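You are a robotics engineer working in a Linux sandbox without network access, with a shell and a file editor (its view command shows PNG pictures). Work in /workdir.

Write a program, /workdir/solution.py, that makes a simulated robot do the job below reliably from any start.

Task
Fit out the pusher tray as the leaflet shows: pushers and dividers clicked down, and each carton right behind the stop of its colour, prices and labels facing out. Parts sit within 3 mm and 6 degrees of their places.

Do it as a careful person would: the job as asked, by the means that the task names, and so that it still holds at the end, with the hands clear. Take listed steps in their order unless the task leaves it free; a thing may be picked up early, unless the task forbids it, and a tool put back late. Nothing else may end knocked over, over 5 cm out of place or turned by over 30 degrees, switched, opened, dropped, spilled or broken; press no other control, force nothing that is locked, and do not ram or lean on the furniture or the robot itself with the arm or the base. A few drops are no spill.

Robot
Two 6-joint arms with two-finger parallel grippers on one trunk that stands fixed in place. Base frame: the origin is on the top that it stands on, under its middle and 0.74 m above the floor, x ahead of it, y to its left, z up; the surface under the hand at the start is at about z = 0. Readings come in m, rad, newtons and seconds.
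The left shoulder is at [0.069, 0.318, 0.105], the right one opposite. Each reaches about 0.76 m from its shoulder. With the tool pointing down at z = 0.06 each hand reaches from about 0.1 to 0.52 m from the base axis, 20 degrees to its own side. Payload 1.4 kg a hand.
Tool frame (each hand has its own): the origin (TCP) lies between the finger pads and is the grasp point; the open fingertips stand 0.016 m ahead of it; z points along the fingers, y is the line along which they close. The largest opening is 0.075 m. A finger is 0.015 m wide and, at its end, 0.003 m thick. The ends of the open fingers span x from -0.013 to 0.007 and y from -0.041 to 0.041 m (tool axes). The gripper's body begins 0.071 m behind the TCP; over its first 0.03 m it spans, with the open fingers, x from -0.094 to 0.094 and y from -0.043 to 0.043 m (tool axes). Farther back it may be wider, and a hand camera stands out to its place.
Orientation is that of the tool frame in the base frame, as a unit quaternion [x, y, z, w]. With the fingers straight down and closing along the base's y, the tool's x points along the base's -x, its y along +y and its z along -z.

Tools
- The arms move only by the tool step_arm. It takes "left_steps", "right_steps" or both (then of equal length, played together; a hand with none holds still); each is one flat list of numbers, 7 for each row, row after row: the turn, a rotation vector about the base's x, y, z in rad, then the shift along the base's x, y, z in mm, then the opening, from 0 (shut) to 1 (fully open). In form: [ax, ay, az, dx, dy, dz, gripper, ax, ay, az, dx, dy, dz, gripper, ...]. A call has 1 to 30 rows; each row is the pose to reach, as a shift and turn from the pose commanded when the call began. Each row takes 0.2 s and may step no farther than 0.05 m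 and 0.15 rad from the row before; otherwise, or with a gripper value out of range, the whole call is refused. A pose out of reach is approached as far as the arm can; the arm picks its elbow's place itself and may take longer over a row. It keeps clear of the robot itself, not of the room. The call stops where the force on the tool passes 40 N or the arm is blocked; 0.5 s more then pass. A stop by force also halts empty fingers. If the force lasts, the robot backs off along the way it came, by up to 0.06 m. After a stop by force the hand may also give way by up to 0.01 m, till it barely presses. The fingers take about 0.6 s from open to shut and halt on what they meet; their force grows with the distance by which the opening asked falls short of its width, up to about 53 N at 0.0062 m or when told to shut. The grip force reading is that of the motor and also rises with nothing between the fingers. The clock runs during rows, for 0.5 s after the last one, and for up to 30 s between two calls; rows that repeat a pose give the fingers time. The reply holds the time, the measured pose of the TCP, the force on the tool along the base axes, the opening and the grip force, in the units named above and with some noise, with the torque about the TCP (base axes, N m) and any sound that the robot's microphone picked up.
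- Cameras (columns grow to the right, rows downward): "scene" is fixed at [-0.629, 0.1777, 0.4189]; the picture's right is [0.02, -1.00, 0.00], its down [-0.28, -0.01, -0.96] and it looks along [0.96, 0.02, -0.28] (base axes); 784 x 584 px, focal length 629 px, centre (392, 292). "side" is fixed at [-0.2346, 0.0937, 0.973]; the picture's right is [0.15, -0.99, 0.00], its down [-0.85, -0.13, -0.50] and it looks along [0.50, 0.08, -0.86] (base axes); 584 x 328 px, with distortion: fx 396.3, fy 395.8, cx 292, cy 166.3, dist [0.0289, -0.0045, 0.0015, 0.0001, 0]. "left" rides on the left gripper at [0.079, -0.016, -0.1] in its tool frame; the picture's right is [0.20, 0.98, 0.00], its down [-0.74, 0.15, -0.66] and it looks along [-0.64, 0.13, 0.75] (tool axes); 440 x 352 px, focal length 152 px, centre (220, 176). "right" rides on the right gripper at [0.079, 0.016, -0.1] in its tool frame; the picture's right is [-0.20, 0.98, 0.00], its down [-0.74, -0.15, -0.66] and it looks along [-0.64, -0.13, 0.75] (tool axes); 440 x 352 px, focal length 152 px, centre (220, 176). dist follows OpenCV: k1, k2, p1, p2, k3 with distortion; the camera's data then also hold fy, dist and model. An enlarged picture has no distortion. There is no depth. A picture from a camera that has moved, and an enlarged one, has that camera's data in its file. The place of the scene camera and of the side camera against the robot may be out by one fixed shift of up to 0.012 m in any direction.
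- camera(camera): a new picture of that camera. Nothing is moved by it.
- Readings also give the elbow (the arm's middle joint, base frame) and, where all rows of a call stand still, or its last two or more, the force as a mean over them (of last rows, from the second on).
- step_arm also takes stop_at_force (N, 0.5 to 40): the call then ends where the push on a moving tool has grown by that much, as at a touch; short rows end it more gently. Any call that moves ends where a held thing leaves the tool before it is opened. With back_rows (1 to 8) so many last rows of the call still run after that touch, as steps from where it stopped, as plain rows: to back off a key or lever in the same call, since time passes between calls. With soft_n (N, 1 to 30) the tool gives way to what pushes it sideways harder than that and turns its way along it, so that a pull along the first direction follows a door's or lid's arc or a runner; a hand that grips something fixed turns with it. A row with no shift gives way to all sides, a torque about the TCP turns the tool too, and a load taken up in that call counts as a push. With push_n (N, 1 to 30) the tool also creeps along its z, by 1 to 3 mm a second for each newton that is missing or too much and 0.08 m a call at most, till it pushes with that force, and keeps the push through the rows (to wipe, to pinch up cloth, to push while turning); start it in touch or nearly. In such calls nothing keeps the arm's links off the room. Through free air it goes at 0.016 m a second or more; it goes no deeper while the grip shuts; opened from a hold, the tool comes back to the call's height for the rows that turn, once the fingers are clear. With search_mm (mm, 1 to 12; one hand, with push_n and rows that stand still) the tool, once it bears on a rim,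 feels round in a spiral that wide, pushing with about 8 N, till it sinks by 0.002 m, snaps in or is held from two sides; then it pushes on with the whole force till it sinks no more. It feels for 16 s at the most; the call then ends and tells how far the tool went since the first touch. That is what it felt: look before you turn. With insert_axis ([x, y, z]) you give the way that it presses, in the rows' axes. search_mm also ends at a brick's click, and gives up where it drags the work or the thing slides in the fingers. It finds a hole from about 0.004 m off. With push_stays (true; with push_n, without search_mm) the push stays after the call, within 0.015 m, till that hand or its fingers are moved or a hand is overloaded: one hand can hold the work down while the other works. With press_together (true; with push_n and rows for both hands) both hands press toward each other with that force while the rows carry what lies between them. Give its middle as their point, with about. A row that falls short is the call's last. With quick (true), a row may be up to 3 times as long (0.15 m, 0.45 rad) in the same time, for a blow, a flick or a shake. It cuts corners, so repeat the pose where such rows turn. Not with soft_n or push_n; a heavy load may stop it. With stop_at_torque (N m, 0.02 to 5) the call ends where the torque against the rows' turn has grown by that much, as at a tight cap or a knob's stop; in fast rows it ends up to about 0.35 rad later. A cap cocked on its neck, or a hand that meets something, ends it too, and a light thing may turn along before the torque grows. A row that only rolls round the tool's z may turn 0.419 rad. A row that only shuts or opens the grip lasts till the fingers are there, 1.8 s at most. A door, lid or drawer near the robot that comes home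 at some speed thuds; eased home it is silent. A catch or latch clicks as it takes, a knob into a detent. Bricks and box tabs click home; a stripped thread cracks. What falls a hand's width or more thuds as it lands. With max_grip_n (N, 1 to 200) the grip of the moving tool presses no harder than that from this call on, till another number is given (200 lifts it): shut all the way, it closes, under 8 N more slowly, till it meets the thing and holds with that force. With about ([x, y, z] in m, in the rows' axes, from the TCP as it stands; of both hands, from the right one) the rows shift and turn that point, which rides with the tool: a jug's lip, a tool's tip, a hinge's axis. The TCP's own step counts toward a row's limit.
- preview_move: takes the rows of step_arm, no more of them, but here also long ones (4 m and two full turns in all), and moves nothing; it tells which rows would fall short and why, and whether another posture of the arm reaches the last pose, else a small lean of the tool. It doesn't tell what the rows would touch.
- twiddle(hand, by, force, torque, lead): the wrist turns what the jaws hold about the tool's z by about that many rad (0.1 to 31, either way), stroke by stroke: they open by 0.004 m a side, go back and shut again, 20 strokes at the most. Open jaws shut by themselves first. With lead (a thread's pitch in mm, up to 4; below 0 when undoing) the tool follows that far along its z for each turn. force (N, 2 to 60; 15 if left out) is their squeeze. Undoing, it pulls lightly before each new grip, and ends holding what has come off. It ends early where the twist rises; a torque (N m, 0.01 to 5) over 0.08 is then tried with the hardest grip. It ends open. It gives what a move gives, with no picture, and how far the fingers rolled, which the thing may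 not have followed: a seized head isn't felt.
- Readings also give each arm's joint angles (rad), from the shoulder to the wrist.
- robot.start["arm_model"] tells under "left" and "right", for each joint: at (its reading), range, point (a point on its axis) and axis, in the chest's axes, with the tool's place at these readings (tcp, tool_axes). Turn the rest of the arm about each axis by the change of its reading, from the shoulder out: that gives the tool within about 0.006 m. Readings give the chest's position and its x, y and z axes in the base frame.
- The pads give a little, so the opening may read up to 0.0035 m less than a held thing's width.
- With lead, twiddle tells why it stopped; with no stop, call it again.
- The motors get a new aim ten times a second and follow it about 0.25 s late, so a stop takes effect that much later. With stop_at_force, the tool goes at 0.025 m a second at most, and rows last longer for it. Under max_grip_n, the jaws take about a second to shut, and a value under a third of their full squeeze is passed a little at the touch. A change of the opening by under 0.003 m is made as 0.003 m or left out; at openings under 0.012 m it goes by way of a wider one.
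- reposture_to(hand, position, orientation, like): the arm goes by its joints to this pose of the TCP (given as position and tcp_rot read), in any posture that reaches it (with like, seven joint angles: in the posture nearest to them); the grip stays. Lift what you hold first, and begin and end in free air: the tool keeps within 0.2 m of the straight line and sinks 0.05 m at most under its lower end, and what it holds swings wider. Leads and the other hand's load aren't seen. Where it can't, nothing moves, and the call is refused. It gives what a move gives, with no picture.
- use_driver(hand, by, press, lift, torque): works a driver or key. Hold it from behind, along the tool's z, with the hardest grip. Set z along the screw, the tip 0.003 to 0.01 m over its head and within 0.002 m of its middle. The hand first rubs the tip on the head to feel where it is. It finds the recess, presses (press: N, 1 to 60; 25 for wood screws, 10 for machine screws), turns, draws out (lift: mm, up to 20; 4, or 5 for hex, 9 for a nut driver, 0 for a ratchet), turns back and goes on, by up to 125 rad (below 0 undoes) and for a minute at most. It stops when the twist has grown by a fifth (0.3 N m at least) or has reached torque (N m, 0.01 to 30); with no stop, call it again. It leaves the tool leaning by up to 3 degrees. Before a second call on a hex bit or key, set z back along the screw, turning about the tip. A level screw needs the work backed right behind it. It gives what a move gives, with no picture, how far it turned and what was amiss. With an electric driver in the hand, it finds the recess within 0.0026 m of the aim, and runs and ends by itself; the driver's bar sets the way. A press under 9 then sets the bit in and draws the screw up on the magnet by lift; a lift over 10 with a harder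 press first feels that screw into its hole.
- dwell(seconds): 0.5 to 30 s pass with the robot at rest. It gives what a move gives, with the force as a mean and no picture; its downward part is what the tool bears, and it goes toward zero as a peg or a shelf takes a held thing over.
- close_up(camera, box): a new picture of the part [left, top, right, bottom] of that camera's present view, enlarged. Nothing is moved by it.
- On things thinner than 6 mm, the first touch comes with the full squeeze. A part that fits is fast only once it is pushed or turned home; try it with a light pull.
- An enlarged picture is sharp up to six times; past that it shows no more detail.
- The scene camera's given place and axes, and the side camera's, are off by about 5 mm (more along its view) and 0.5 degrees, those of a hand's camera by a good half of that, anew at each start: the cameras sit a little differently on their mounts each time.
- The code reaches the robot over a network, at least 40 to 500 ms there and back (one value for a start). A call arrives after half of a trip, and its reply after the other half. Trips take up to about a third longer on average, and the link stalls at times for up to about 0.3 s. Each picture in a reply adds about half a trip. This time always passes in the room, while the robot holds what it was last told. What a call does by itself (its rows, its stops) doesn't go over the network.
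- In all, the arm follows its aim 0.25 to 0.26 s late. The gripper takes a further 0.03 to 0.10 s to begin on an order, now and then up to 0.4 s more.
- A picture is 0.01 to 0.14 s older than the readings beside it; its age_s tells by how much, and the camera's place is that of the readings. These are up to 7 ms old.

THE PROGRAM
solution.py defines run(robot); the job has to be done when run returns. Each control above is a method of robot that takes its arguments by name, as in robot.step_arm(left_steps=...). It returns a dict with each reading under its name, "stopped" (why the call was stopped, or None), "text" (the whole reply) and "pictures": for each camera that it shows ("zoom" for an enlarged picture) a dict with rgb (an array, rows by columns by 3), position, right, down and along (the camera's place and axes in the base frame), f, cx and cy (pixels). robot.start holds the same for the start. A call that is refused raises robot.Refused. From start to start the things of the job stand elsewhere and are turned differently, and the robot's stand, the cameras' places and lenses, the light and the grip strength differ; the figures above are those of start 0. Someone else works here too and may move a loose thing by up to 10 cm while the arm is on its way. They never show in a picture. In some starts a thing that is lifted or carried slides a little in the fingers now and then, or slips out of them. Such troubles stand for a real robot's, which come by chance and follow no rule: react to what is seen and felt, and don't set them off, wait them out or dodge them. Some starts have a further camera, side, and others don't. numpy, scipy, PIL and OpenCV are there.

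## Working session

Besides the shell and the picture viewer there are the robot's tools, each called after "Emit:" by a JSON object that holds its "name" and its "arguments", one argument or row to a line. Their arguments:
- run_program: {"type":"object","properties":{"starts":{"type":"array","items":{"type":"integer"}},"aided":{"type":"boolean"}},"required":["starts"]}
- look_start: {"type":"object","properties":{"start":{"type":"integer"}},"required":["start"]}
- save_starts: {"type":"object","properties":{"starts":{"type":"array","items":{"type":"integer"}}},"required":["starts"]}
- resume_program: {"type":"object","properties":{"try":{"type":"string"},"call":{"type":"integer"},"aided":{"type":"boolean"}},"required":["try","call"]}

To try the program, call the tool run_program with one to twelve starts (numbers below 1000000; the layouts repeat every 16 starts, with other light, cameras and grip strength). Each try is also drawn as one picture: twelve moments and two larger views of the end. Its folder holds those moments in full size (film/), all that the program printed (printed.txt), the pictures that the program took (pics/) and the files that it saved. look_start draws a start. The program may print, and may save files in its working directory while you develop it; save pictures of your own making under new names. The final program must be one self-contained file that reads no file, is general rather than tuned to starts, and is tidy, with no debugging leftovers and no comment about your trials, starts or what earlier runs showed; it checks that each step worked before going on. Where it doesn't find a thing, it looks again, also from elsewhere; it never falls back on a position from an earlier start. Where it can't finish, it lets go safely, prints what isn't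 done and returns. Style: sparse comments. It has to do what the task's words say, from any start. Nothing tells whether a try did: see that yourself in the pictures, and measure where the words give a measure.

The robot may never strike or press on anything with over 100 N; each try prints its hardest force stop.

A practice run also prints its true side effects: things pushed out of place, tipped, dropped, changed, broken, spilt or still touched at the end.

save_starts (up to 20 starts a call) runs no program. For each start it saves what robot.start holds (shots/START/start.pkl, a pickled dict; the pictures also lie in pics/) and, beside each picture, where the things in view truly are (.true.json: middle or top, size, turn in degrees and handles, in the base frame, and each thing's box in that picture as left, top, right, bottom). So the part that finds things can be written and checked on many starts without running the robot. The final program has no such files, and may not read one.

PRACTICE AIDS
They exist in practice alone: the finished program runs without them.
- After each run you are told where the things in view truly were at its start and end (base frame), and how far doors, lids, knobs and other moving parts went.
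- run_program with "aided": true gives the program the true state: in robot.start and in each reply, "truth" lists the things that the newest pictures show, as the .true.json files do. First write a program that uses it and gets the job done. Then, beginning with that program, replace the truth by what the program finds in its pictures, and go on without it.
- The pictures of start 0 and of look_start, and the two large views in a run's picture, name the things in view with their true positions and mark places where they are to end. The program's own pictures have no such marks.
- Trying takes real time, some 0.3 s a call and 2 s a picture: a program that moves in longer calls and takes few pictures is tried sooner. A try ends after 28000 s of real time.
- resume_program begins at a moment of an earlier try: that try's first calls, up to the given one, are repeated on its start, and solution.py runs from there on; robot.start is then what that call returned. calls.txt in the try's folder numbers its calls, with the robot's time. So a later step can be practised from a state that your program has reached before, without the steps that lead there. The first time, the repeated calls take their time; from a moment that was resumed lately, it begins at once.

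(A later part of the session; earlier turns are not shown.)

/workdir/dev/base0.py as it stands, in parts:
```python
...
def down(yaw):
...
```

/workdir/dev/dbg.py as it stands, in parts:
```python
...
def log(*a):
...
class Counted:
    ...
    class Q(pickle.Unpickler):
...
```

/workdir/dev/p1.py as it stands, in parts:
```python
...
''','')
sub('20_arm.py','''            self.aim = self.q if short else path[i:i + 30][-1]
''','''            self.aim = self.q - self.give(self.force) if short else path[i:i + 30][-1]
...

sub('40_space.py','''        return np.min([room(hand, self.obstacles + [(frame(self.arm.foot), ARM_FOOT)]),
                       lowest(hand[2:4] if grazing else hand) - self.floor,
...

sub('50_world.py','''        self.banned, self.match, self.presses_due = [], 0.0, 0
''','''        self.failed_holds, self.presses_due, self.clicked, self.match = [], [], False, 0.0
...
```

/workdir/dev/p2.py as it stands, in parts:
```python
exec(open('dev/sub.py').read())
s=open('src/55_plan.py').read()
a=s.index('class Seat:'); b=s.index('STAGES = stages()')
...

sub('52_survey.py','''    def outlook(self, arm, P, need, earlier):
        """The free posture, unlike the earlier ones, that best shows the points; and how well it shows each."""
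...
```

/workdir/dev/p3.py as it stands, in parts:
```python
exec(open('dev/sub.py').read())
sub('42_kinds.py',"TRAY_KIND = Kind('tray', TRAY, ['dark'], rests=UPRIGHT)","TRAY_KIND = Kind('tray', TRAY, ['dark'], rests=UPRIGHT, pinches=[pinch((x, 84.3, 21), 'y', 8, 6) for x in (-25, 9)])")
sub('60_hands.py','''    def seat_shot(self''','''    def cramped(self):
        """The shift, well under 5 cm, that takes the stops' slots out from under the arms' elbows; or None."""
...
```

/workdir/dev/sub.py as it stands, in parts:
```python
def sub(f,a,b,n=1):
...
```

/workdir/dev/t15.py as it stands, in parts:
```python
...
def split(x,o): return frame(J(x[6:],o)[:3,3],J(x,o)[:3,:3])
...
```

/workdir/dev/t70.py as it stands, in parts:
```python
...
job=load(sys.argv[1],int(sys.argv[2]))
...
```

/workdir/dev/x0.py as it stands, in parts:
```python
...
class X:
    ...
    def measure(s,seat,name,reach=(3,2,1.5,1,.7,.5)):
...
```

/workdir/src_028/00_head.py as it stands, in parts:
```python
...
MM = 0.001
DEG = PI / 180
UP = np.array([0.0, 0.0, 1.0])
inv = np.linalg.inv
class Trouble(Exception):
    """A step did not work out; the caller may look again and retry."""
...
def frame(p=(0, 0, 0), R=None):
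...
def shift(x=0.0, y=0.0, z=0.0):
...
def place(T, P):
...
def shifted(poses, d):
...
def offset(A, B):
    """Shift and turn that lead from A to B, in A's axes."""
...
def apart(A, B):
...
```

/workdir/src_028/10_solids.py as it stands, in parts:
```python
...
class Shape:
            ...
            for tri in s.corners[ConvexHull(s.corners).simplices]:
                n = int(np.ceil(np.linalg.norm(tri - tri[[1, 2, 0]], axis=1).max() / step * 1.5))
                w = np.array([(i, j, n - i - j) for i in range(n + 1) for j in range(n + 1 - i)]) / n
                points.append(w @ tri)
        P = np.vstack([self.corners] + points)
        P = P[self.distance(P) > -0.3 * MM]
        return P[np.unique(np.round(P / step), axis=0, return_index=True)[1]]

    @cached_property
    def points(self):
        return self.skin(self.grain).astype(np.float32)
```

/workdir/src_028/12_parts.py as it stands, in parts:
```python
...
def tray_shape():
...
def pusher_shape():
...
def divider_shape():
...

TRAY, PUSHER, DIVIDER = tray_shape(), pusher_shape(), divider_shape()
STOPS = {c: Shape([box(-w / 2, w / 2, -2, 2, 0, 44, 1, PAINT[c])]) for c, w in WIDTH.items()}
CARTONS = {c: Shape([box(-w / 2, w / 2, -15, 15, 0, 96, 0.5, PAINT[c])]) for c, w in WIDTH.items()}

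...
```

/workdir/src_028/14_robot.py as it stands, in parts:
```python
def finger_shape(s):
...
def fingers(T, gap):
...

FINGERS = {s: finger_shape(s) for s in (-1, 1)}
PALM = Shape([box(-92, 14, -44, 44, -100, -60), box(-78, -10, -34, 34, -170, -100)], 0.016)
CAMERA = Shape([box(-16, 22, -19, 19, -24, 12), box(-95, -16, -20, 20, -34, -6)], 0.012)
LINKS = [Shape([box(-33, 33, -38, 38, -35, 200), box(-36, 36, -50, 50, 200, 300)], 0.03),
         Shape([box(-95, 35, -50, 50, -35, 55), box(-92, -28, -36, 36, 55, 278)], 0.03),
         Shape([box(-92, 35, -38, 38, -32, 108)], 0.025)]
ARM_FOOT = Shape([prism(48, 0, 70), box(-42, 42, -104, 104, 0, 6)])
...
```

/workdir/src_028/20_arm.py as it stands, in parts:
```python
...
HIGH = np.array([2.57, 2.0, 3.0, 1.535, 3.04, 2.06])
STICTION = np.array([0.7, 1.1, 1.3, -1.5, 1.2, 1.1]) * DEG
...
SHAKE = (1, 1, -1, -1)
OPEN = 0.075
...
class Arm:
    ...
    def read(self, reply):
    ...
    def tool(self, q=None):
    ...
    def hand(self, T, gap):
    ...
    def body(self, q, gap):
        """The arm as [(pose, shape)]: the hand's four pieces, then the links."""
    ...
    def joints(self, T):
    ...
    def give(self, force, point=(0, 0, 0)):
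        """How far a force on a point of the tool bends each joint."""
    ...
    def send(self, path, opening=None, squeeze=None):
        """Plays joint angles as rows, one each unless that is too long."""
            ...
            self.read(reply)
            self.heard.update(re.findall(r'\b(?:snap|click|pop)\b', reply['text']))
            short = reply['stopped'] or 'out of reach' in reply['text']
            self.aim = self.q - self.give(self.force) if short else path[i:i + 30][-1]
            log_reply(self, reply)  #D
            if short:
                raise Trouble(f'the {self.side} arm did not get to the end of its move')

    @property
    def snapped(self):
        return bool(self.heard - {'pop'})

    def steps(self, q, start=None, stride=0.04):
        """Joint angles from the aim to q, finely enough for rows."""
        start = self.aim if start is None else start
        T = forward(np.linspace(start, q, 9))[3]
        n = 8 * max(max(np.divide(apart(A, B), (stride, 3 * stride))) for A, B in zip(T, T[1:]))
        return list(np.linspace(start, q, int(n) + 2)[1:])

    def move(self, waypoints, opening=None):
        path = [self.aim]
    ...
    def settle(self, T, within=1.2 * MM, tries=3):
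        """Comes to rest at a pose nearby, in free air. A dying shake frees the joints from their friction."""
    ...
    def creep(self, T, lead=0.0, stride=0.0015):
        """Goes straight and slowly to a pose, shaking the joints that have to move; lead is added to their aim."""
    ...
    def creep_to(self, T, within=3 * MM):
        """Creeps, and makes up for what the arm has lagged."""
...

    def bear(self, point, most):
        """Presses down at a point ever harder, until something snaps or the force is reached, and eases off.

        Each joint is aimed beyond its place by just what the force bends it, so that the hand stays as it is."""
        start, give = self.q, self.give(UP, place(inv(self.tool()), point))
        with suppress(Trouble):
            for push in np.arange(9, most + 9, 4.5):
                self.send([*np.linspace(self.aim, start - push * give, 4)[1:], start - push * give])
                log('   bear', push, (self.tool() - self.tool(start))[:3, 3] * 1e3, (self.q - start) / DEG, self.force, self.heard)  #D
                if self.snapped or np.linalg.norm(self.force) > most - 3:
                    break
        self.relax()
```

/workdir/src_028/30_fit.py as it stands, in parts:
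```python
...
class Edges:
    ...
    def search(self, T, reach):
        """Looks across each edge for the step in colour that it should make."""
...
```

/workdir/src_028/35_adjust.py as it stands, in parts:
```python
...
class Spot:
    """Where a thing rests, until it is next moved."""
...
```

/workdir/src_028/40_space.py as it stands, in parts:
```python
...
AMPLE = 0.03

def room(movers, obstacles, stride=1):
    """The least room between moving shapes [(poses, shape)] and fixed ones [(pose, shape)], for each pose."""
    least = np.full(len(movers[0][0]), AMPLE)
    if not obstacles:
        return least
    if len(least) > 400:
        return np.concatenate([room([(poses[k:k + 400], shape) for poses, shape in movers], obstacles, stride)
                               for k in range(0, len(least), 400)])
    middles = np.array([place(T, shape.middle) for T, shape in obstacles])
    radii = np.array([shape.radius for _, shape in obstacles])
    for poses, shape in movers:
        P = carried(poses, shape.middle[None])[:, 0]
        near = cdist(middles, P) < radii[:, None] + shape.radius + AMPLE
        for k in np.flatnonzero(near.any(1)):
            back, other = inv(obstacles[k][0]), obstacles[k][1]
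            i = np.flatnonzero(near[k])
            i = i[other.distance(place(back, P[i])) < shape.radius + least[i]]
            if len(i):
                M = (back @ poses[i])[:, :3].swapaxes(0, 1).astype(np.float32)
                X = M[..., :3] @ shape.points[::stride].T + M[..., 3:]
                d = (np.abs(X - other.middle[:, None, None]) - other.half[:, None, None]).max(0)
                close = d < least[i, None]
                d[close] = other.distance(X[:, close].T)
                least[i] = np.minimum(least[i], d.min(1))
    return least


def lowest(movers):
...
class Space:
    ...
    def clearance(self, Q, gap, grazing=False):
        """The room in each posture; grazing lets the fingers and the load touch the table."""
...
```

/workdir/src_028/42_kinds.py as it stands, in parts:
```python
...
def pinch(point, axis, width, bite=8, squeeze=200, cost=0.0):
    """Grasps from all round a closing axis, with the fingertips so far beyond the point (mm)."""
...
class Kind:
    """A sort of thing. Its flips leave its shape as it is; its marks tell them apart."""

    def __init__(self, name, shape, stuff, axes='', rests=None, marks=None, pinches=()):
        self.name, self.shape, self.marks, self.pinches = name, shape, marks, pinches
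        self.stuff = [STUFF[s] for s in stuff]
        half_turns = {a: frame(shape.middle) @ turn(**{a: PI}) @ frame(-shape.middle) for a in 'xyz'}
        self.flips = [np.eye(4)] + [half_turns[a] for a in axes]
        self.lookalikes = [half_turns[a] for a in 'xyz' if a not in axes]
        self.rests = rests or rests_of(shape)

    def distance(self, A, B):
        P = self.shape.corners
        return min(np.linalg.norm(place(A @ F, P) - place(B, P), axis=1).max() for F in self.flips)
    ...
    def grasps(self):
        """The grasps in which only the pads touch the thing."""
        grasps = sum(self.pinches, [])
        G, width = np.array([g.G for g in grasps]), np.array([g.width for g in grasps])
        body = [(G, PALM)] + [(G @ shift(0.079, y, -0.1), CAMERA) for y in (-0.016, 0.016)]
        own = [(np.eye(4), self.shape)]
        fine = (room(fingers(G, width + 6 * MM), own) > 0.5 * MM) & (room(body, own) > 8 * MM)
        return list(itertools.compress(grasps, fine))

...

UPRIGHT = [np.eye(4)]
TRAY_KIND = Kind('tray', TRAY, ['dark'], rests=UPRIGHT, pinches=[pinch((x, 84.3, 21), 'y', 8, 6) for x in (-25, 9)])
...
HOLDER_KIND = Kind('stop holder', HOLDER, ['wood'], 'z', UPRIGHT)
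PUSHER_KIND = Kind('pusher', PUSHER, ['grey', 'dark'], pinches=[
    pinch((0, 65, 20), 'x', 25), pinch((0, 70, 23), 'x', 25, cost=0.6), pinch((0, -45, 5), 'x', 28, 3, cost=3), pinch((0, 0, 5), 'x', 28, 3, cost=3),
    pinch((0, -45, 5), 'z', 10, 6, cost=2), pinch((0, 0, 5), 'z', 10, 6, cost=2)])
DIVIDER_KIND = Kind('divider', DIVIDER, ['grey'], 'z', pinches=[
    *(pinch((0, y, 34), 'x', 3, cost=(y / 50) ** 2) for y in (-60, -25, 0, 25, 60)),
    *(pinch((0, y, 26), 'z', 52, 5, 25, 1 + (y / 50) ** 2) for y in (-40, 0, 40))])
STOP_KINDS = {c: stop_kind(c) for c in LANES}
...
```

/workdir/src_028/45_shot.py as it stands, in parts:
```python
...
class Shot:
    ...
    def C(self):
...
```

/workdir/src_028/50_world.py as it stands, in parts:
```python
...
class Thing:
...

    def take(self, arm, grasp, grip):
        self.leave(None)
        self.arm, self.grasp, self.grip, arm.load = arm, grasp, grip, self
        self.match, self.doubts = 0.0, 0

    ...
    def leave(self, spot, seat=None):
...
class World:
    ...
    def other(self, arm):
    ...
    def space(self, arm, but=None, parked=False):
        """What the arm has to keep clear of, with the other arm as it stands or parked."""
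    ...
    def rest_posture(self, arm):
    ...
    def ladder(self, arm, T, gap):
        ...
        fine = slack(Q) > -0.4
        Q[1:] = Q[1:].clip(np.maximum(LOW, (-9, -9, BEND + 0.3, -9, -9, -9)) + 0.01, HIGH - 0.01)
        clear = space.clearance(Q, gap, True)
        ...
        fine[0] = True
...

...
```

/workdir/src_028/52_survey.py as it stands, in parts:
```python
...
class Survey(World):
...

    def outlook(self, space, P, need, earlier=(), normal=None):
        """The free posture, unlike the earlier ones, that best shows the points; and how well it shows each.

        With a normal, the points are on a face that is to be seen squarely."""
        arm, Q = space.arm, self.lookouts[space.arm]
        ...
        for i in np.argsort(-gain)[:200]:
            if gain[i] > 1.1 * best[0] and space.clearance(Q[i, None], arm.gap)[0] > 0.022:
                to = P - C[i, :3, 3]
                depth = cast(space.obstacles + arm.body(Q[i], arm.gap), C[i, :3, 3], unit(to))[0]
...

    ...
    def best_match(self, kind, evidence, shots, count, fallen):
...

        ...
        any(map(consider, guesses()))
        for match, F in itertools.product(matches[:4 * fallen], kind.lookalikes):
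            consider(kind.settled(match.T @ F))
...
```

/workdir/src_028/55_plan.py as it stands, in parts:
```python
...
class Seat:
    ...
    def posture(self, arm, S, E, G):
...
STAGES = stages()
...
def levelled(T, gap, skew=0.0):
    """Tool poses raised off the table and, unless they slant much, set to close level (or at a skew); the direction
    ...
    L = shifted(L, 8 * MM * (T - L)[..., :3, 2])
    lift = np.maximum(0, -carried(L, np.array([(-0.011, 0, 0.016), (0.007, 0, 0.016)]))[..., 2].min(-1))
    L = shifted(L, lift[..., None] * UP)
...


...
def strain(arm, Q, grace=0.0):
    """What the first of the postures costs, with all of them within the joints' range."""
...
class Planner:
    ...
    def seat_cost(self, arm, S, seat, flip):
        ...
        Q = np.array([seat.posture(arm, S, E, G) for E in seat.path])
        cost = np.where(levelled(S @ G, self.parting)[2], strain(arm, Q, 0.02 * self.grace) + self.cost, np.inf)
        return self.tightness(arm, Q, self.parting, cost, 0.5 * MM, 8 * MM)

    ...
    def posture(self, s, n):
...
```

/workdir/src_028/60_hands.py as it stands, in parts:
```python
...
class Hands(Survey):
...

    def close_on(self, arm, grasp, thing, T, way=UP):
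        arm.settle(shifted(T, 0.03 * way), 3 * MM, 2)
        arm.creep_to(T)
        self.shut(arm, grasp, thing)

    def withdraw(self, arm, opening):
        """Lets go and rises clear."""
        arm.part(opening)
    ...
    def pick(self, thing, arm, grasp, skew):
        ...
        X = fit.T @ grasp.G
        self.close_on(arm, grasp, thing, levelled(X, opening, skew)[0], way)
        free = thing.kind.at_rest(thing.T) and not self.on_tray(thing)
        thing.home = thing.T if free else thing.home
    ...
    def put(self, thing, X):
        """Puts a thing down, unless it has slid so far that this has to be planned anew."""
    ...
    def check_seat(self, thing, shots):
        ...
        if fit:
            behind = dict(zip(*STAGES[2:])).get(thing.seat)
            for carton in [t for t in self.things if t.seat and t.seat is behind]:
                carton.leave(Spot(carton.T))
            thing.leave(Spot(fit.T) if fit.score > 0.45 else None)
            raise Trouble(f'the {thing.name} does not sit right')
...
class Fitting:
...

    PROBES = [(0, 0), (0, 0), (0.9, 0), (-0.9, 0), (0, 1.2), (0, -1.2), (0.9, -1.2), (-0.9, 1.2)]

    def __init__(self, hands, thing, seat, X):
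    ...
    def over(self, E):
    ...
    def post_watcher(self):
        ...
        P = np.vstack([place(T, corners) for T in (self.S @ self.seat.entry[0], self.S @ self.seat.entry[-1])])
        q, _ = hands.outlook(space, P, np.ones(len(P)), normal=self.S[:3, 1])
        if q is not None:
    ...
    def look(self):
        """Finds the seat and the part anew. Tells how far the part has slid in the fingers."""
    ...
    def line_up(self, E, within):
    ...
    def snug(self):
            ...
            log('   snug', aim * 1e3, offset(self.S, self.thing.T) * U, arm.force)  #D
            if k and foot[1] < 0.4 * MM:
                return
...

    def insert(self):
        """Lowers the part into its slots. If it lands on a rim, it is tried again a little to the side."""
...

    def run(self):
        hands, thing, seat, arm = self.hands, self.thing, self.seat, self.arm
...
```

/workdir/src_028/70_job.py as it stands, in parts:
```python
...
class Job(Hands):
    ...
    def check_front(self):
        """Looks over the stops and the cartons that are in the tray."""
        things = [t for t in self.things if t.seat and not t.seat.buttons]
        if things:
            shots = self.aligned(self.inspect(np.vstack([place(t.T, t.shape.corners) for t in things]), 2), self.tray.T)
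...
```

```bash
cd /workdir; cat > dev/t80.py <<'E'
import glob,re,sys,numpy as np
for f in sorted(glob.glob('/workdir/runs/0*/log.txt')):
    if int(f.split('/')[3][:3])<int(sys.argv[1]): continue
    step=None;prev=None;out=[];n=0
    for l in open(f):
        if ' STEP ' in l: step=re.sub(r'\[[-0-9. ]*\] [0-9.]* ',' ',l.split('STEP ')[1].strip())[:50]; n+= 'carton' in l and 'held' not in l; first=True
        if 'left the tool' in l or 'slipped out' in l: out.append(('OUT',l.split()[1],step))
        m=re.search(r'grip (\S+) \d+ \[(.*)\] gap',l)
        if m:
            v=np.array(m.group(2).split(),float)
            if float(m.group(1))>.45 and (np.linalg.norm(v[:3])>7 or abs(v[4])>5): out.append(('slide',l.split()[1],step,v.tolist()))
    if out or n: print(f.split('/')[3],'carton picks',n)
    for o in out: print('    ',*o)
E
python3 dev/t80.py 20; grep -il "crush\|dent\|spoil\|broken" runs/*/printed.txt | head; ls runs/028_start79; ls dev
```

```text
023_start32 carton picks 4
     slide c372 divider  l[0,-27,42 w3 t15] 0 [5.9, 0.2, -6.1, -0.1, -5.4, 0.0]
     slide c544 blue stop  l[2,0,42 w4 t15] 0 [3.0, 1.4, 5.9, 0.1, 7.0, 0.2]
     slide c861 red carton held 0.3 l[1,1,83 w30 t2] 0 [-3.0, 0.8, 2.4, 0.6, 16.7, 0.2]
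     slide c874 red carton held 3.2 l[-2,-0,80 w30 t17]table l[-0, [-5.7, -0.3, -1.4, -0.0, 15.3, 0.1]
023_start33 carton picks 3
     slide c210 pusher  l[0,65,28 w25 t0] 0 [3.2, 0.3, -1.1, 0.1, 5.1, 0.0]
     slide c572 red stop  l[13,0,42 w4 t0] 0 [10.0, 0.2, -9.4, -0.2, -13.8, -0.0]
023_start34 carton picks 4
023_start36 carton picks 5
     slide c433 divider  l[0,-6,40 w3 t45] 0 [8.4, -1.1, -6.4, 0.3, -0.3, -0.0]
     slide c613 red stop held 1.9 l[15,-0,42 w4 t1] 0 [6.2, -1.5, 8.0, -0.1, -6.3, -0.0]
     slide c661 red stop held 1.3 l[13,-2,37 w4 t7] 0 [1.3, -0.9, 0.4, 0.2, 7.8, -0.0]
     slide c937 red carton held 0.2 l[4,-0,82 w30 t15] 0 [-6.5, 0.5, 7.2, 1.0, -19.0, -0.4]
     slide c948 red carton held 4.1 l[-3,-1,75 w30 t37]table l[-0, [3.6, -0.0, 3.3, 0.3, -18.8, -0.3]
026_start37 carton picks 0
     OUT c235 pusher  l[0,63,28 w25 t15] 0
026_start41 carton picks 9
     OUT c280 pusher  r[0,65,28 w25 t0]table l[0,63,28 w25 t15] 
026_start48 carton picks 3
     OUT c337 pusher  l[0,63,28 w25 t15] 0
026_start52 carton picks 4
     slide c462 divider  l[0,-31,40 w3 t45] 12 [7.4, -1.8, -10.8, 0.2, -1.0, -0.2]
     slide c484 divider held 1.3 l[2,-44,42 w3 t46] 0 [-6.7, 0.2, 9.1, 0.1, -3.1, -0.3]
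027_start50 carton picks 6
027_start51 carton picks 0
     slide c435 pusher held 0.7 r[1,62,24 w25 t14] 0 [17.7, 0.2, -2.0, -0.6, -8.6, -0.5]
027_start53 carton picks 1
     OUT c1445 red carton held 0.0 r[3,-1,55 w30 t0] 0
     OUT c1844 pusher  l[0,-48,18 w28 t15]table l[0,65,28 w25 t0]
027_start55 carton picks 4
027_start56 carton picks 3
027_start63 carton picks 0
     OUT c237 pusher  l[0,65,28 w25 t0] 0
028_start70 carton picks 4
     OUT c932 red carton  l[-0,0,56 w30 t0] 0
028_start71 carton picks 4
     slide c768 red carton held 3.1 r[1,-0,55 w30 t1]table l[-2,0, [-3.8, -0.2, -12.2, 0.6, 4.8, -0.3]
028_start72 carton picks 4
     slide c602 green stop held 0.2 l[2,0,42 w4 t15] 0 [-2.9, -0.7, 6.7, 0.0, 0.9, 0.1]
028_start73 carton picks 4
028_start74 carton picks 0
     OUT c314 pusher  r[0,0,18 w28 t0] 0
028_start78 carton picks 7
     slide c1228 green carton held 0.2 l[5,1,83 w30 t15] 0 [0.4, -0.1, 0.0, 0.0, -5.2, 0.0]
028_start79 carton picks 6
     slide c188 pusher  l[0,65,28 w25 t0] 0 [2.3, -0.0, -15.3, -0.2, -0.0, -0.0]
     OUT c777 blue carton held 3.3 l[7,1,86 w30 t2]table l[-0,0,
     slide c826 blue carton held 3.7 r[-0,8,84 w60 t60]table l[-0, [10.1, -0.8, -12.3, 0.1, -28.0, -0.1]
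     OUT c885 blue carton  l[0,7,81 w60 t60]table l[-0,0,56 w30 
029_start102 carton picks 0
     slide c392 pusher held 0.2 l[0,65,30 w25 t15] 0 [16.1, 0.4, -7.9, 0.3, -0.3, -0.1]
029_start108 carton picks 0
     slide c274 pusher held 0.3 l[-1,63,28 w25 t14] 0 [15.2, 0.1, -4.9, 0.2, 1.7, -0.0]
029_start87 carton picks 0
     slide c476 pusher held 0.4 r[1,63,31 w25 t15] 0 [15.4, -0.7, -7.1, -0.4, -3.9, -0.1]
029_start99 carton picks 0
     slide c187 pusher held 0.2 l[-0,65,30 w25 t15] 0 [-2.3, 0.4, -11.9, 0.3, -0.2, 0.1]
     slide c407 pusher held 0.2 l[-0,65,30 w25 t15] 0 [14.2, 0.6, -7.3, -0.1, -1.7, -0.2]
calls.txt
ck
film
film.png
fits
log.txt
pics
printed.txt
rec.txt
solution.py
truth.jsonl
C7.pkl
b.sh
base0.py
build.sh
c0.py
cal7.pkl
cal7b.pkl
ck.py
dbg.py
dims.py
e1.py
e2.py
e3.py
e4.py
env.py
found16.pkl
found17.pkl
found23.pkl
found25.pkl
found26.pkl
found28.pkl
found3.pkl
found30.pkl
found31.pkl
kin0.py
lay.py
leaflets.pkl
m.py
names.py
p1.py
p2.py
p3.py
plot.py
pshapes.py
r0.py
rect.py
rep.py
s13above.pkl
s13cal.pkl
s13d.pkl
s13d1.pkl
s13p1.pkl
s13s.pkl
s13s1.pkl
sub.py
t1.py
t10.py
t11.py
t12.py
t13.py
t14.py
t15.py
t2.py
t20.py
t21.py
t22.py
t23.py
t24.py
t25.py
t26.py
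t27.py
t3.py
t30.py
t31.py
t32.py
t33.py
t34.py
t35.py
t36.py
t37.py
t38.py
t39.py
t4.py
t40.py
t41.py
t42.py
t43.py
t44.py
t45.py
t46.py
t47.py
t48.py
t49.py
t5.py
t50.py
t6.py
t60.py
t61.py
t62.py
t63.py
t64.py
t65.py
t66.py
t67.py
t68.py
t69.py
t7.py
t70.py
t71.py
t72.py
t73.py
t74.py
t75.py
t76.py
t8.py
t80.py
t81.py
t82.py
t9.py
tile.py
tt.py
util.py
vis0.py
x0.py
x1.py
```

```bash
cd /workdir; cat > dev/x31.py <<'E'
exec(open('dev/sub.py').read())
# front check
sub('70_job.py', '''        """Looks over the stops and the cartons that are in the tray."""
        things = [t for t in self.things if t.seat and not t.seat.buttons]
        if things:''', '''        """Looks over what was last put into each lane."""
        filled = {t.seat: t for t in self.things}
        things = [filled.get(carton) or filled[stop] for stop, carton in zip(*STAGES[2:]) if stop in filled]
        if things:''')
sub('60_hands.py', '''            behind = dict(zip(*STAGES[2:])).get(thing.seat)
            for carton in [t for t in self.things if t.seat and t.seat is behind]:
                carton.leave(Spot(carton.T))
''', '')
sub('60_hands.py', "if k and foot[1] < 0.4 * MM:", "if k and foot[1] < 0.4 * MM and abs(foot[0]) < 1.5 * MM:")
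sub('50_world.py', "+ 0.01, HIGH - 0.01)", "+ 0.035, HIGH - 0.035)")
# watcher
sub('40_space.py', "def room(movers, obstacles, stride=1):", "def room(movers, obstacles, stride=1, ample=AMPLE):")
sub('40_space.py', "np.full(len(movers[0][0]), AMPLE)", "np.full(len(movers[0][0]), ample)")
sub('40_space.py', "obstacles, stride)\n", "obstacles, stride, ample)\n")
sub('40_space.py', "shape.radius + AMPLE", "shape.radius + ample")
sub('52_survey.py', '''    def outlook(self, space, P, need, earlier=(), normal=None):
        """The free posture, unlike the earlier ones, that best shows the points; and how well it shows each.

        With a normal, the points are on a face that is to be seen squarely."""''',
'''    def outlook(self, space, P, need, earlier=(), normal=None, shunned=()):
        """The free posture, unlike the earlier ones, that best shows the points; and how well it shows each.

        With a normal, the points are on a face that is to be seen squarely. What is shunned gets a wide berth."""''')
sub('52_survey.py', '''            if gain[i] > 1.1 * best[0] and space.clearance(Q[i, None], arm.gap)[0] > 0.022:
                to = P - C[i, :3, 3]''', '''            if (gain[i] > 1.1 * best[0] and space.clearance(Q[i, None], arm.gap)[0] > 0.022
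                    and room(arm.body(Q[i, None], OPEN), shunned, ample=0.05)[0] > 0.045):
                to = P - C[i, :3, 3]''')
sub('60_hands.py', '''        q, _ = hands.outlook(space, P, np.ones(len(P)), normal=self.S[:3, 1])''',
'''        swept = sum((self.arm.body(self.posture(E), OPEN) for E in self.seat.path), [])
        q, _ = hands.outlook(space, P, np.ones(len(P)), normal=self.S[:3, 1], shunned=swept)''')
# paddle
sub('12_parts.py', "TRAY, PUSHER, DIVIDER = tray_shape(), pusher_shape(), divider_shape()\n", "TRAY, PUSHER, DIVIDER = tray_shape(), pusher_shape(), divider_shape()\nPADDLE = Shape(PUSHER.solids[4:5])\n")
sub('42_kinds.py', '''    """A sort of thing. Its flips leave its shape as it is; its marks tell them apart."""

    def __init__(self, name, shape, stuff, axes='', rests=None, marks=None, pinches=()):
        self.name, self.shape, self.marks, self.pinches = name, shape, marks, pinches
''', '''    """A sort of thing. Its flips leave its shape as it is; its marks tell them apart. A trigger must not be touched."""

    def __init__(self, name, shape, stuff, axes='', rests=None, marks=None, pinches=(), triggers=()):
        self.name, self.shape, self.marks, self.pinches = name, shape, marks, pinches
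        self.triggers = [(np.eye(4), trigger) for trigger in triggers]
''')
sub('42_kinds.py', '''    @cached_property
    def grasps(self):''', '''    def spared(self, grasps):
        """Whether the fingers keep off the triggers in each grasp."""
        G, width = np.array([g.G for g in grasps]), np.array([g.width for g in grasps])
        return room(fingers(G, width), self.triggers) > 3 * MM

    @cached_property
    def grasps(self):''')
sub('42_kinds.py', "return list(itertools.compress(grasps, fine))", "return list(itertools.compress(grasps, fine & self.spared(grasps)))")
sub('42_kinds.py', '''PUSHER_KIND = Kind('pusher', PUSHER, ['grey', 'dark'], pinches=[
    pinch((0, 65, 20), 'x', 25), pinch((0, 70, 23), 'x', 25, cost=0.6), pinch((0, -45, 5), 'x', 28, 3, cost=3), pinch((0, 0, 5), 'x', 28, 3, cost=3),
    pinch((0, -45, 5), 'z', 10, 6, cost=2), pinch((0, 0, 5), 'z', 10, 6, cost=2)])''',
'''PUSHER_KIND = Kind('pusher', PUSHER, ['grey', 'dark'], triggers=[PADDLE], pinches=[
    pinch((0, 67, 20), 'x', 25), pinch((0, 70, 23), 'x', 25, cost=0.6),
    *(pinch((0, y, 5), 'x', 28, 3, cost=3) for y in (-45, 0)), *(pinch((0, y, 5), 'z', 10, 6, cost=2) for y in (-45, 0))])''')
sub('55_plan.py', '''        cost = np.where(levelled(S @ G, self.parting)[2], strain(arm, Q, 0.02 * self.grace) + self.cost, np.inf)''',
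'''        fine = levelled(S @ G, self.parting)[2] & self.thing.kind.spared(self.grasps)
        cost = np.where(fine, strain(arm, Q, 0.02 * self.grace) + self.cost, np.inf)''')
# flat things
sub('14_robot.py', "FINGERS = {s: finger_shape(s) for s in (-1, 1)}\n", "FINGERS = {s: finger_shape(s) for s in (-1, 1)}\nTIPS = np.array([(-0.011, 0, 0.016), (0.007, 0, 0.016)])\n")
sub('55_plan.py', "np.array([(-0.011, 0, 0.016), (0.007, 0, 0.016)])", "TIPS")
sub('42_kinds.py', '''UPRIGHT = [np.eye(4)]''', '''def foot_pinch(y):
    """Grasps on one flange of a divider's foot, with the fingertips just clear of its plate."""
    grasps = [g for g in pinch((0, y, 3), 'z', 6, 0, cost=2.5 + (y / 50) ** 2) if abs(g.G[0, 2]) > 0.7]
    for g in grasps:
        side = -np.sign(g.G[0, 2])
        g.G = shift(side * (2.3 * MM - (side * place(g.G, TIPS)[:, 0]).min())) @ g.G
    return grasps


UPRIGHT = [np.eye(4)]''')
sub('42_kinds.py', "for y in (-40, 0, 40))])", "for y in (-40, 0, 40)), *map(foot_pinch, (-40, 0, 40))])")
sub('60_hands.py', '''    def close_on(self, arm, grasp, thing, T, way=UP):
        arm.settle(shifted(T, 0.03 * way), 3 * MM, 2)
        arm.creep_to(T)
''', '''    def close_on(self, arm, grasp, thing, T, way=UP):
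        """On a flat thing, the fingertips close while they are pressed down."""
        arm.settle(shifted(T, 0.03 * way), 3 * MM, 2)
        arm.creep_to(T)
        if thing.flat:
            arm.creep(shift(z=-0.007) @ arm.tool(arm.aim))
''')
sub('60_hands.py', '''        self.close_on(arm, grasp, thing, levelled(X, opening, skew)[0], way)
''', '''        T = shift(z=max(0, -lowest(fingers(X, opening)))) @ X if thing.flat else levelled(X, opening, skew)[0]
        self.close_on(arm, grasp, thing, T, way)
''')
sub('50_world.py', '''    def take(self, arm, grasp, grip):''', '''    @property
    def flat(self):
        return place(self.T, self.shape.corners)[:, 2].max() < 0.016

    def take(self, arm, grasp, grip):''')
sub('52_survey.py', '''        for match, F in itertools.product(matches[:4 * fallen], kind.lookalikes):''',
'''        toppled = bool(matches) and matches[0].T[2, 2] < 0.9
        for match, F in itertools.product(matches[:4 if fallen else toppled], kind.lookalikes):''')
# insertion
s = open('src/60_hands.py').read()
a, b = s.index('    def insert(self):'), s.index('    def run(self):')
s = s[:a] + '''    def foot(self, q):
        """The corners of the part's underside over its seat, for a posture."""
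        P = self.thing.shape.corners
        return place(inv(self.S) @ self.arm.tool(q) @ self.thing.grip, P[P[:, 2] < 0.1 * MM])

    def swung(self, q, height, measure=np.mean):
        """The posture with only the shoulder turned, until the underside is at a height."""
        z = [measure(self.foot(q + d * self.SWING)[:, 2]) for d in (0, -0.01)]
        return q - 0.01 * self.SWING * (height - z[0]) / (z[1] - z[0])

    def poise(self, probe):
        """Comes to rest where the shoulder alone takes the part into its notches, so that the other joints stay put."""
        arm, mouth = self.arm, self.posture(probe @ shift(0, -0.7 * MM, self.RIM))
        q = self.swung(mouth, self.RIM + 6 * MM, np.min)
        for _ in range(7):
            arm.settle(arm.tool(q), tries=1)
            through = self.swung(arm.q, self.RIM)
            error = np.abs(self.foot(through) - self.foot(mouth)).max(0)
            log('   poise', np.round(error * 1e3, 2).tolist())  #D
            if (error < np.array([0.45, 0.7, 2]) * MM).all():
                break
            q = q - 0.5 * (through - mouth)

    def on_rim(self):
        log('   height', (self.foot(self.arm.q)[:, 2] * 1e3), self.foot(self.arm.q).mean(0) * 1e3, self.arm.force, self.arm.heard)  #D
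        return self.foot(self.arm.q)[:, 2].max() > 8.5 * MM

    def swing_in(self, probe):
        """Lowers a long part into both rails. A divider that lands on a rim is rubbed about on it."""
        arm = self.arm
        self.poise(probe)
        arm.creep(arm.tool(arm.aim + self.swung(arm.q, self.RIM - 6 * MM) - arm.q))
        for x, y in self.RUBS if self.thing.kind is DIVIDER_KIND else ():
            if not self.on_rim():
                break
            height = min(self.foot(arm.q)[:, 2].mean(), self.RIM)
            arm.rub(self.over(probe @ shift(x * MM, y * MM, height)))
        if self.on_rim():
            return False
        arm.creep(self.over(shift(0, -0.7 * MM, -MM)))
        if not arm.snapped:
            self.look()
        self.on_rim()  #D
        return arm.snapped or self.foot(arm.q)[:, 2].max() < 6.5 * MM

    def drop_in(self, probe):
        """Lowers a stop into its slot."""
        arm, T = self.arm, self.over(probe)
        for z in (6, -1, -5):
            arm.creep(shift(z=z * MM) @ T)
            height = (arm.tool() - T)[2, 3]
            log('   lower', z, (arm.tool() - T)[:3, 3] * 1e3, offset(T, arm.tool())[3:] / DEG, arm.force, arm.heard)  #D
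            if not 4.5 * MM < height < 11.5 * MM:
                break
        return height < 4.5 * MM

    def insert(self):
        """Lowers the part into its slots. If it lands on a rim, it is tried again a little to the side."""
        arm, thing, (*before, last) = self.arm, self.thing, self.seat.entry
        for E in before:
            self.line_up(E, 2 * MM)
            arm.creep_to(self.over(last))
        for x, y in self.PROBES:
            probe = shift(x * MM, y * MM)
            self.line_up(probe @ last, (4 if self.seat.buttons else 1.2) * MM)
            if not thing.kind.spared([thing.grasp])[0]:
                break
            if self.swing_in(probe) if self.seat.buttons else self.drop_in(probe):
                return
            arm.creep(self.over(last))
        arm.creep(self.over(self.seat.entry[0]))
        raise Trouble(f'the {thing.name} does not go in')

''' + s[b:]
s = s.replace('''    PROBES = [(0, 0), (0, 0), (0.9, 0), (-0.9, 0), (0, 1.2), (0, -1.2), (0.9, -1.2), (-0.9, 1.2)]
''', '''    PROBES = [(0, 0), (0, 0), (0.7, 0), (-0.7, 0), (0, -1), (0, 1), (0.7, -1), (-0.7, -1)]
    RUBS = [(0, -0.7), (0, -4.5), (0, 3.5), (2.5, -0.7), (-2.5, -0.7)]
    RIM, SWING = 10 * MM, np.eye(6)[1]
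''')
open('src/60_hands.py', 'w').write(s)
sub('20_arm.py', '''    def bear(self, point, most):''', '''    def rub(self, T):
        """Slides to a pose nearby, shaking and pressing down lightly."""
        q = self.joints(T) - 4 * self.give(UP)
        path = np.vstack([np.linspace(self.aim, q, 9)[1:], [q] * 4])
        self.send([*path + np.outer(np.resize(SHAKE, 12), STICTION), q])

    def bear(self, point, most):''')
E
python3 dev/x31.py && dev/b.sh "MAXTROUBLE=8"; cat src/10_solids.py | sed -n 1,45p; cat dev/t35.py
```

```text
undefined {} attrs {'PROBES', 'RIM', 'CELL', 'WEIGHTS', 'RUBS', 'SWING'}
unused ['persistent_id', 'persistent_load']
2642 solution.py
# ---------------------------------------------------------------- shapes

TABLE = (205, 185, 135)
RAIL, BLACK, GREY, DARK, PALE = (175, 175, 168), (50, 48, 45), (140, 142, 137), (95, 96, 92), (215, 208, 185)
WOOD, PAPER = (175, 115, 55), (245, 232, 205)
PAINT = {'red': (205, 45, 30), 'green': (35, 135, 50), 'blue': (40, 90, 165)}


class Solid:
    """A convex piece (corners in mm) with rounded edges and a colour."""

    def __init__(self, corners, bevel=0.0, rgb=BLACK):
        self.corners = np.array(corners, float) * MM
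        self.bevel, self.rgb = bevel * MM, rgb
        planes = ConvexHull(self.corners).equations
        self.planes = planes[np.unique(np.round(planes * (1, 1, 1, 100), 3) + 0.0, axis=0, return_index=True)[1]]

    def edges(self):
        """Rows of: both ends (on the rounding's axis), both faces' normals, radius."""
        on = np.abs(self.corners @ self.planes[:, :3].T + self.planes[:, 3]) < 1e-6
        for i, j in itertools.combinations(range(len(self.planes)), 2):
            ends = self.corners[on[:, i] & on[:, j]]
            if len(ends) < 2 or np.linalg.norm(ends[0] - ends[-1]) < 1.5 * MM:
                continue
            m, n = self.planes[i, :3], self.planes[j, :3]
            sink = self.bevel * (m + n) / (1 + m @ n)
            trim = self.bevel * unit(ends[-1] - ends[0])
            if m @ n < 0.7:
                yield np.r_[ends[0] - sink + trim, ends[-1] - sink - trim, m, n, self.bevel]


def box(x0, x1, y0, y1, z0, z1, bevel=0.0, rgb=BLACK):
    return Solid(list(itertools.product((x0, x1), (y0, y1), (z0, z1))), bevel, rgb)


def prism(radius, z0, z1):
    return Solid([(radius * np.cos(a), radius * np.sin(a), z) for a in np.arange(8) * PI / 4 for z in (z0, z1)])


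class Shape:
    def __init__(self, solids, grain=0.01):
        self.solids, self.grain = solids, grain
        most = max(len(s.planes) for s in solids)
        self.planes = np.array([np.resize(s.planes, (most, 4)) for s in solids], np.float32)
        self.rgb = np.array([s.rgb for s in solids], float)
__name__='x'; src=open('/workdir/dev/t30.py').read().replace('w=World(fake(s))','w=Job(fake(s))'); exec(src)
for s in map(int,sys.argv[1:]):
    w=truth_world(s); t0=time.time(); print('==',s,end='')
    way=w.elbow_room()
    if way is not None:
        p=Planner(w,w.tray,[]); i=p.picks[0].argmin(); print(' slide',way*1e3,p.picks[0][i],show([(*p.holds[i],0,0)]),end=''); w.tray_moved(shift(*way)@w.tray.T)
    for seats in STAGES:
        while w.free(seats):
            try: t,g=w.choose(w.free(seats))
            except Trouble: print('  STUCK',[x.kind.name for x in w.free(seats)],end=';'); break
            c,steps,sk=Planner(w,t,g).search(); print(' ',t.name[0]+t.name.split()[-1][0],'%.1f'%c,'skew%.0f'%(sk/DEG) if sk else '',show(steps) if c>3 and len(steps)>1 or c>5 else steps[0][0].side[0],end=';')
            if isinstance(steps[-1][3],Seat): t.leave(w.tray.spot,steps[-1][3])
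            else: t.leave(Spot(steps[-1][2])); print('MOVED',end='')
    print(' %.0fs'%(time.time()-t0),flush=True)
```

```bash
cd /workdir; nproc; free -m | head -2; (for l in "0 1 2 3" "4 5 6 7" "8 9 10 11" "12 13 14 15"; do timeout 500 python3 dev/t35.py $l > /tmp/t35_${l// /_}.txt 2>&1 & done; wait); cat /tmp/t35_*.txt | cut -c1-700
```

```text
2
               total        used        free      shared  buff/cache   available
Mem:            3984         342        3651          13         229        3642
== 0  pp 0.9  l;  pp 4.3  r[0,65,28 w25 t15]table l[0,65,28 w25 t15];  pp 5.4  r[0,67,28 w25 t0]table l[0,65,28 w25 t15];  dd 1.0  l;  dd 1.3  l;  dd 1.5  l;  dd 3.9 skew36 l;  bs 0.5  l;  gs 0.5  l;  rs 1.4  l;  gc 0.0  l;  rc 0.3  l;  bc 0.3  l; 20s
== 1  pp 0.9  l;  pp 0.9  l;  pp 3.9  r[0,69,28 w25 t15]table l[0,65,28 w25 t15];  dd 1.0  l;  dd 1.0  l;  dd 1.0  l;  dd 1.4  l;  gs 0.5  l;  bs 0.5  l;  rs 1.4  l;  bc 0.0  l;  rc 0.3  l;  gc 0.9  l; 14s
== 2  pp 0.9  l;  pp 0.9  l;  pp 3.9  r[0,67,28 w25 t0]table l[0,65,28 w25 t15];  dd 1.4  l;  dd 2.2 skew12 l;  dd 2.2 skew12 l;  dd 3.7 skew-36 l;  bs 0.5  l;  gs 0.5  l;  rs 1.4  l;  bc 0.2  l;  rc 0.5  l;  gc 4.3  l[-0,0,85 w30 t0]table l[2,0,85 w30 t15]; 20s
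== 3  pp 0.9  l;  pp 3.3  r;  pp 5.1  l[0,69,28 w25 t15]table l[0,65,28 w25 t15];  dd 1.0  l;  dd 2.6  l;  dd 3.2 skew24 l;  dd 9.7  l[11,3,26 w52 t90]air r[0,27,42 w3 t15];  bs 0.5  l;  gs 0.7  l;  rs 1.4  l;  gc 0.0  l;  bc 0.2  l;  rc 3.3  r[-0,0,85 w30 t0]table l[-0,0,56 w30 t0]; 46s
== 12  pp 0.9  l;  pp 4.0  r[0,67,28 w25 t0]table l[0,65,28 w25 t15];  pp 4.2  r[0,67,28 w25 t0]table l[0,65,28 w25 t15];  dd 1.9  l;  dd 2.3 skew12 l;  dd 3.9 skew36 l;  dd 15.5  l[11,-43,26 w52 t90]air r[0,29,41 w3 t30]table l[0,27,42 w3 t15];  bs 0.5  l;  rs 1.4  l;  gs 1.5  l;  rc 0.1  l;  gc 0.1  l;  bc 0.0  l; 43s
== 13  pp 0.9  l;  pp 0.9  l;  pp 5.2  r[0,71,27 w25 t30]table l[0,65,28 w25 t15];  dd 1.0  l;  dd 1.0  l;  dd 1.0  l;  dd 1.0  l;  gs 0.5  l;  bs 0.6  l;  rs 1.4  l;  bc 0.2  l;  rc 1.1  l;  gc 2.1  l; 14s
== 14  pp 1.8  l;  pp 3.9  r[0,67,28 w25 t0]table l[0,65,28 w25 t15];  gc 0.0  l;MOVED  pp 4.0  r[0,67,28 w25 t0]table l[0,65,28 w25 t15];  dd 1.9  l;  dd 2.4  l;  dd 2.2 skew12 l;  dd 6.8 skew12 l[0,-66,40 w3 t45];  bs 0.5  l;  gs 0.5  l;  rs 1.4  l;  bc 0.3  l;  rc 1.2  l;  gc 3.5  l[-0,0,85 w30 t0]table l[2,0,85 w30 t15]; 35s
== 15 slide [38.  0.  0.] 4.000355602329364e-12 l[-25,84,31 w8 t0]  pp 1.3  l;  pp 0.9  l;  pp 3.9  r[0,67,28 w25 t0]table l[0,65,28 w25 t15];  dd 1.0  l;  dd 1.0  l;  dd 1.3  l;  dd 1.3  l;  bs 0.9  l;  rs 1.4  l;  gs 1.6  l;  rc 0.3  l;  gc 0.3  l;  bc 0.6  l; 9s
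== 4  pp 1.0  l;  pp 2.0  l;  pp 5.2  r[0,65,28 w25 t15]table l[0,65,28 w25 t15];  dd 2.2  l;  dd 2.8  l;  dd 3.2 skew24 l;  dd 3.8 skew12 l;  bs 0.5  l;  gs 0.5  l;  rs 1.4  l;  bc 0.2  l;  rc 1.0  l;  gc 3.5  l[-0,0,85 w30 t0]table l[2,0,85 w30 t15]; 25s
== 5 slide [28.98 -7.76  0.  ] 4.000355602329364e-12 l[-25,84,31 w8 t0]  pp 1.2  l;  pp 1.4  l;  pp 2.9  l;  dd 1.0  l;  dd 1.0  l;  dd 1.0  l;  dd 1.0  l;  gs 0.5  l;  rs 1.4  l;  bs 1.1  l;  bc 0.0  l;  rc 0.3  l;  gc 1.1  l; 9s
== 6  pp 0.9  l;  pp 0.9  l;  pp 4.2  l[0,71,27 w25 t30]table l[0,65,28 w25 t15];  dd 1.1  l;  dd 2.3 skew12 l;  dd 2.3 skew12 l;  dd 2.9  l;  bs 0.5  l;  rs 1.4  l;  gs 1.4  l;  bc 0.0  l;  gc 0.1  l;  rc 2.5  l; 17s
== 7  pp 1.1  r;  pp 3.9  r[0,67,28 w25 t0]table l[0,65,28 w25 t15];  pp 10.5  l[0,-48,18 w28 t15]table l[0,65,28 w25 t15];  dd 1.0  l;  dd 1.0  l;  dd 1.0  l;  dd 1.0  l;  rs 2.4  l;  bs 3.2  l;  gs 5.2  l[-3,0,49 w4 t15];  gc 0.0  l;  bc 2.6  l;  rc 2.8  l; 37s
== 8  pp 0.9  l;  pp 0.9  l;  pp 4.2  r[0,71,27 w25 t30]table l[0,65,28 w25 t15];  dd 1.0  l;  dd 1.0  l;  dd 1.1  l;  dd 1.0  l;  gs 0.5  l;  rs 1.4  l;  bs 1.0  l;  bc 0.1  l;  gc 0.5  l;  rc 3.0  l[-0,0,56 w30 t0]table l[-0,0,85 w30 t0]; 22s
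== 9  pp 0.9  l;  pp 4.8  r[0,65,28 w25 t15]table l[0,65,28 w25 t15];  pp 3.9  r[0,67,28 w25 t0]table l[0,65,28 w25 t15];  dd 1.7  l;  dd 1.9  l;  dd 4.4 skew24 l;  dd 16.0  l[10,-46,26 w52 t90]air r[0,6,40 w3 t45]table l[0,-27,42 w3 t15];  bs 0.5  l;  gs 0.5  l;  rs 1.4  l;  bc 0.0  l;  rc 1.0  l;  gc 3.5  l[-0,0,85 w30 t0]table l[2,0,85 w30 t15]; 38s
== 10  pp 0.9  l;  pp 1.9  r;  pp 9.9  r[0,-45,18 w28 t0]table l[0,65,28 w25 t15];  dd 1.0  l;  dd 1.0  l;  dd 1.2  l;  dd 1.0  l;  gs 0.5  l;  bs 0.6  l;  rs 1.4  l;  gc 0.0  l;  bc 0.7  r;  rc 8.9  r[16,0,81 w30 t60]table l[-0,0,85 w30 t0]; 30s
== 11  pp 0.9  l;  pp 0.9  l;  pp 0.9  l;  dd 1.0  l;  dd 1.2  l;  dd 1.9 skew12 l;  dd 3.2 skew24 l;  bs 0.5  l;  gs 0.7  l;  rs 1.4  l;  gc 0.1  l;  bc 0.6  l;  rc 1.9  l; 6s
```

```bash
cd /workdir; cat > dev/t83.py <<'E'
exec(open('/workdir/dev/t70.py').read().split("def mv")[0])
sp=job.space(arm); Q=np.array([arm.aim,q]); print(Q/DEG, sp.clearance(Q,arm.gap)*1e3, sp.height(Q)*1e3, arm.tool(Q)[:,:3,3])
def parts(Q):
    body=arm.body(Q,arm.gap); hand,links=sp.hand(body),body[4:]
    back=inv(links[0][0])
    return dict(hand=[(round(float(room([h],sp.obstacles)[0])*1e3)) for h in hand],links=[round(float(room([h],sp.obstacles)[0])*1e3) for h in links],foot=room(hand,[(frame(arm.foot),ARM_FOOT)])*1e3,own=room([(back@T,s) for T,s in hand],[(np.eye(4),LINKS[0])])*1e3)
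for k in np.linspace(0,1,13):
    x=(arm.aim+k*(q-arm.aim))[None]; print(np.round(x[0]/DEG), parts(x))
for t in job.things:
    if t.T is not None: print(t.name,t.T[:3,3]*1e3)
print(job.other(arm).q/DEG, job.rest_posture(job.other(arm))/DEG)
E
python3 dev/t83.py 028_start74 243
```

```text
5.129383872735067 r[-1,69,27 w25 t29]table r[0,65,28 w25 t15]
[[ 129.4  -24.1  114.3   63.4   74.7  -24.9]
 [  20.7  -39.6  115.2   85.9   62.3 -110.8]] [15.1 23. ] [138.9 141.6] [[-0.1 -0.1  0.2]
 [ 0.2 -0.2  0.2]]
[129. -24. 114.  63.  75. -25.] {'hand': [30, 30, 30, 30, 30], 'links': [30, 30, 20], 'foot': array([30.]), 'own': array([30.])}
[120. -25. 114.  65.  74. -32.] {'hand': [30, 30, 30, 30, 30], 'links': [30, 30, 28], 'foot': array([30.]), 'own': array([30.])}
[111. -27. 114.  67.  73. -39.] {'hand': [24, 30, 18, 30, 30], 'links': [30, 30, 30], 'foot': array([30.]), 'own': array([30.])}
[102. -28. 115.  69.  72. -46.] {'hand': [20, 30, 26, 30, 29], 'links': [30, 30, 30], 'foot': array([30.]), 'own': array([30.])}
[ 93. -29. 115.  71.  71. -54.] {'hand': [30, 30, 30, 30, 8], 'links': [30, 30, 30], 'foot': array([30.]), 'own': array([30.])}
[ 84. -31. 115.  73.  70. -61.] {'hand': [30, 30, 30, 30, -11], 'links': [30, 30, 30], 'foot': array([30.]), 'own': array([30.])}
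[ 75. -32. 115.  75.  69. -68.] {'hand': [30, 30, 30, 30, -23], 'links': [30, 30, 30], 'foot': array([30.]), 'own': array([30.])}
[ 66. -33. 115.  77.  67. -75.] {'hand': [30, 30, 30, 30, -5], 'links': [30, 30, 30], 'foot': array([30.]), 'own': array([30.])}
[ 57. -34. 115.  78.  66. -82.] {'hand': [30, 30, 30, 30, 21], 'links': [30, 30, 30], 'foot': array([30.]), 'own': array([30.])}
[ 48. -36. 115.  80.  65. -89.] {'hand': [30, 30, 30, 30, 30], 'links': [30, 30, 30], 'foot': array([30.]), 'own': array([30.])}
[ 39. -37. 115.  82.  64. -96.] {'hand': [30, 30, 30, 30, 30], 'links': [30, 30, 30], 'foot': array([30.]), 'own': array([30.])}
[  30.  -38.  115.   84.   63. -104.] {'hand': [30, 30, 30, 30, 30], 'links': [30, 30, 30], 'foot': array([30.]), 'own': array([30.])}
[  21.  -40.  115.   86.   62. -111.] {'hand': [30, 30, 30, 30, 30], 'links': [30, 30, 30], 'foot': array([30.]), 'own': array([30.])}
tray [243.9 117.1   0. ]
leaflet [497.6 -24.4   0. ]
stop holder [396.9 379.4   0. ]
red carton [-107.9   -8.9    0. ]
green carton [ 28.7 137.    0. ]
blue carton [  11.6 -123.7    0. ]
red stop [352.  312.4  12. ]
green stop [440.7 444.6  12. ]
blue stop [395.6 378.4  12. ]
pusher [290.2 161.7  12.3]
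pusher [136.1 -20.6   0. ]
pusher [-169.5 -113.6  139.5]
divider [545.5 306.8   0. ]
divider [474.3 235.1   0. ]
divider [449.  212.4   0. ]
divider [359.2 195.7   0. ]
[143.1   0.   88.3  78.3  90.9  -0.6] [143.2   0.   85.9  77.3  90.    0. ]
```

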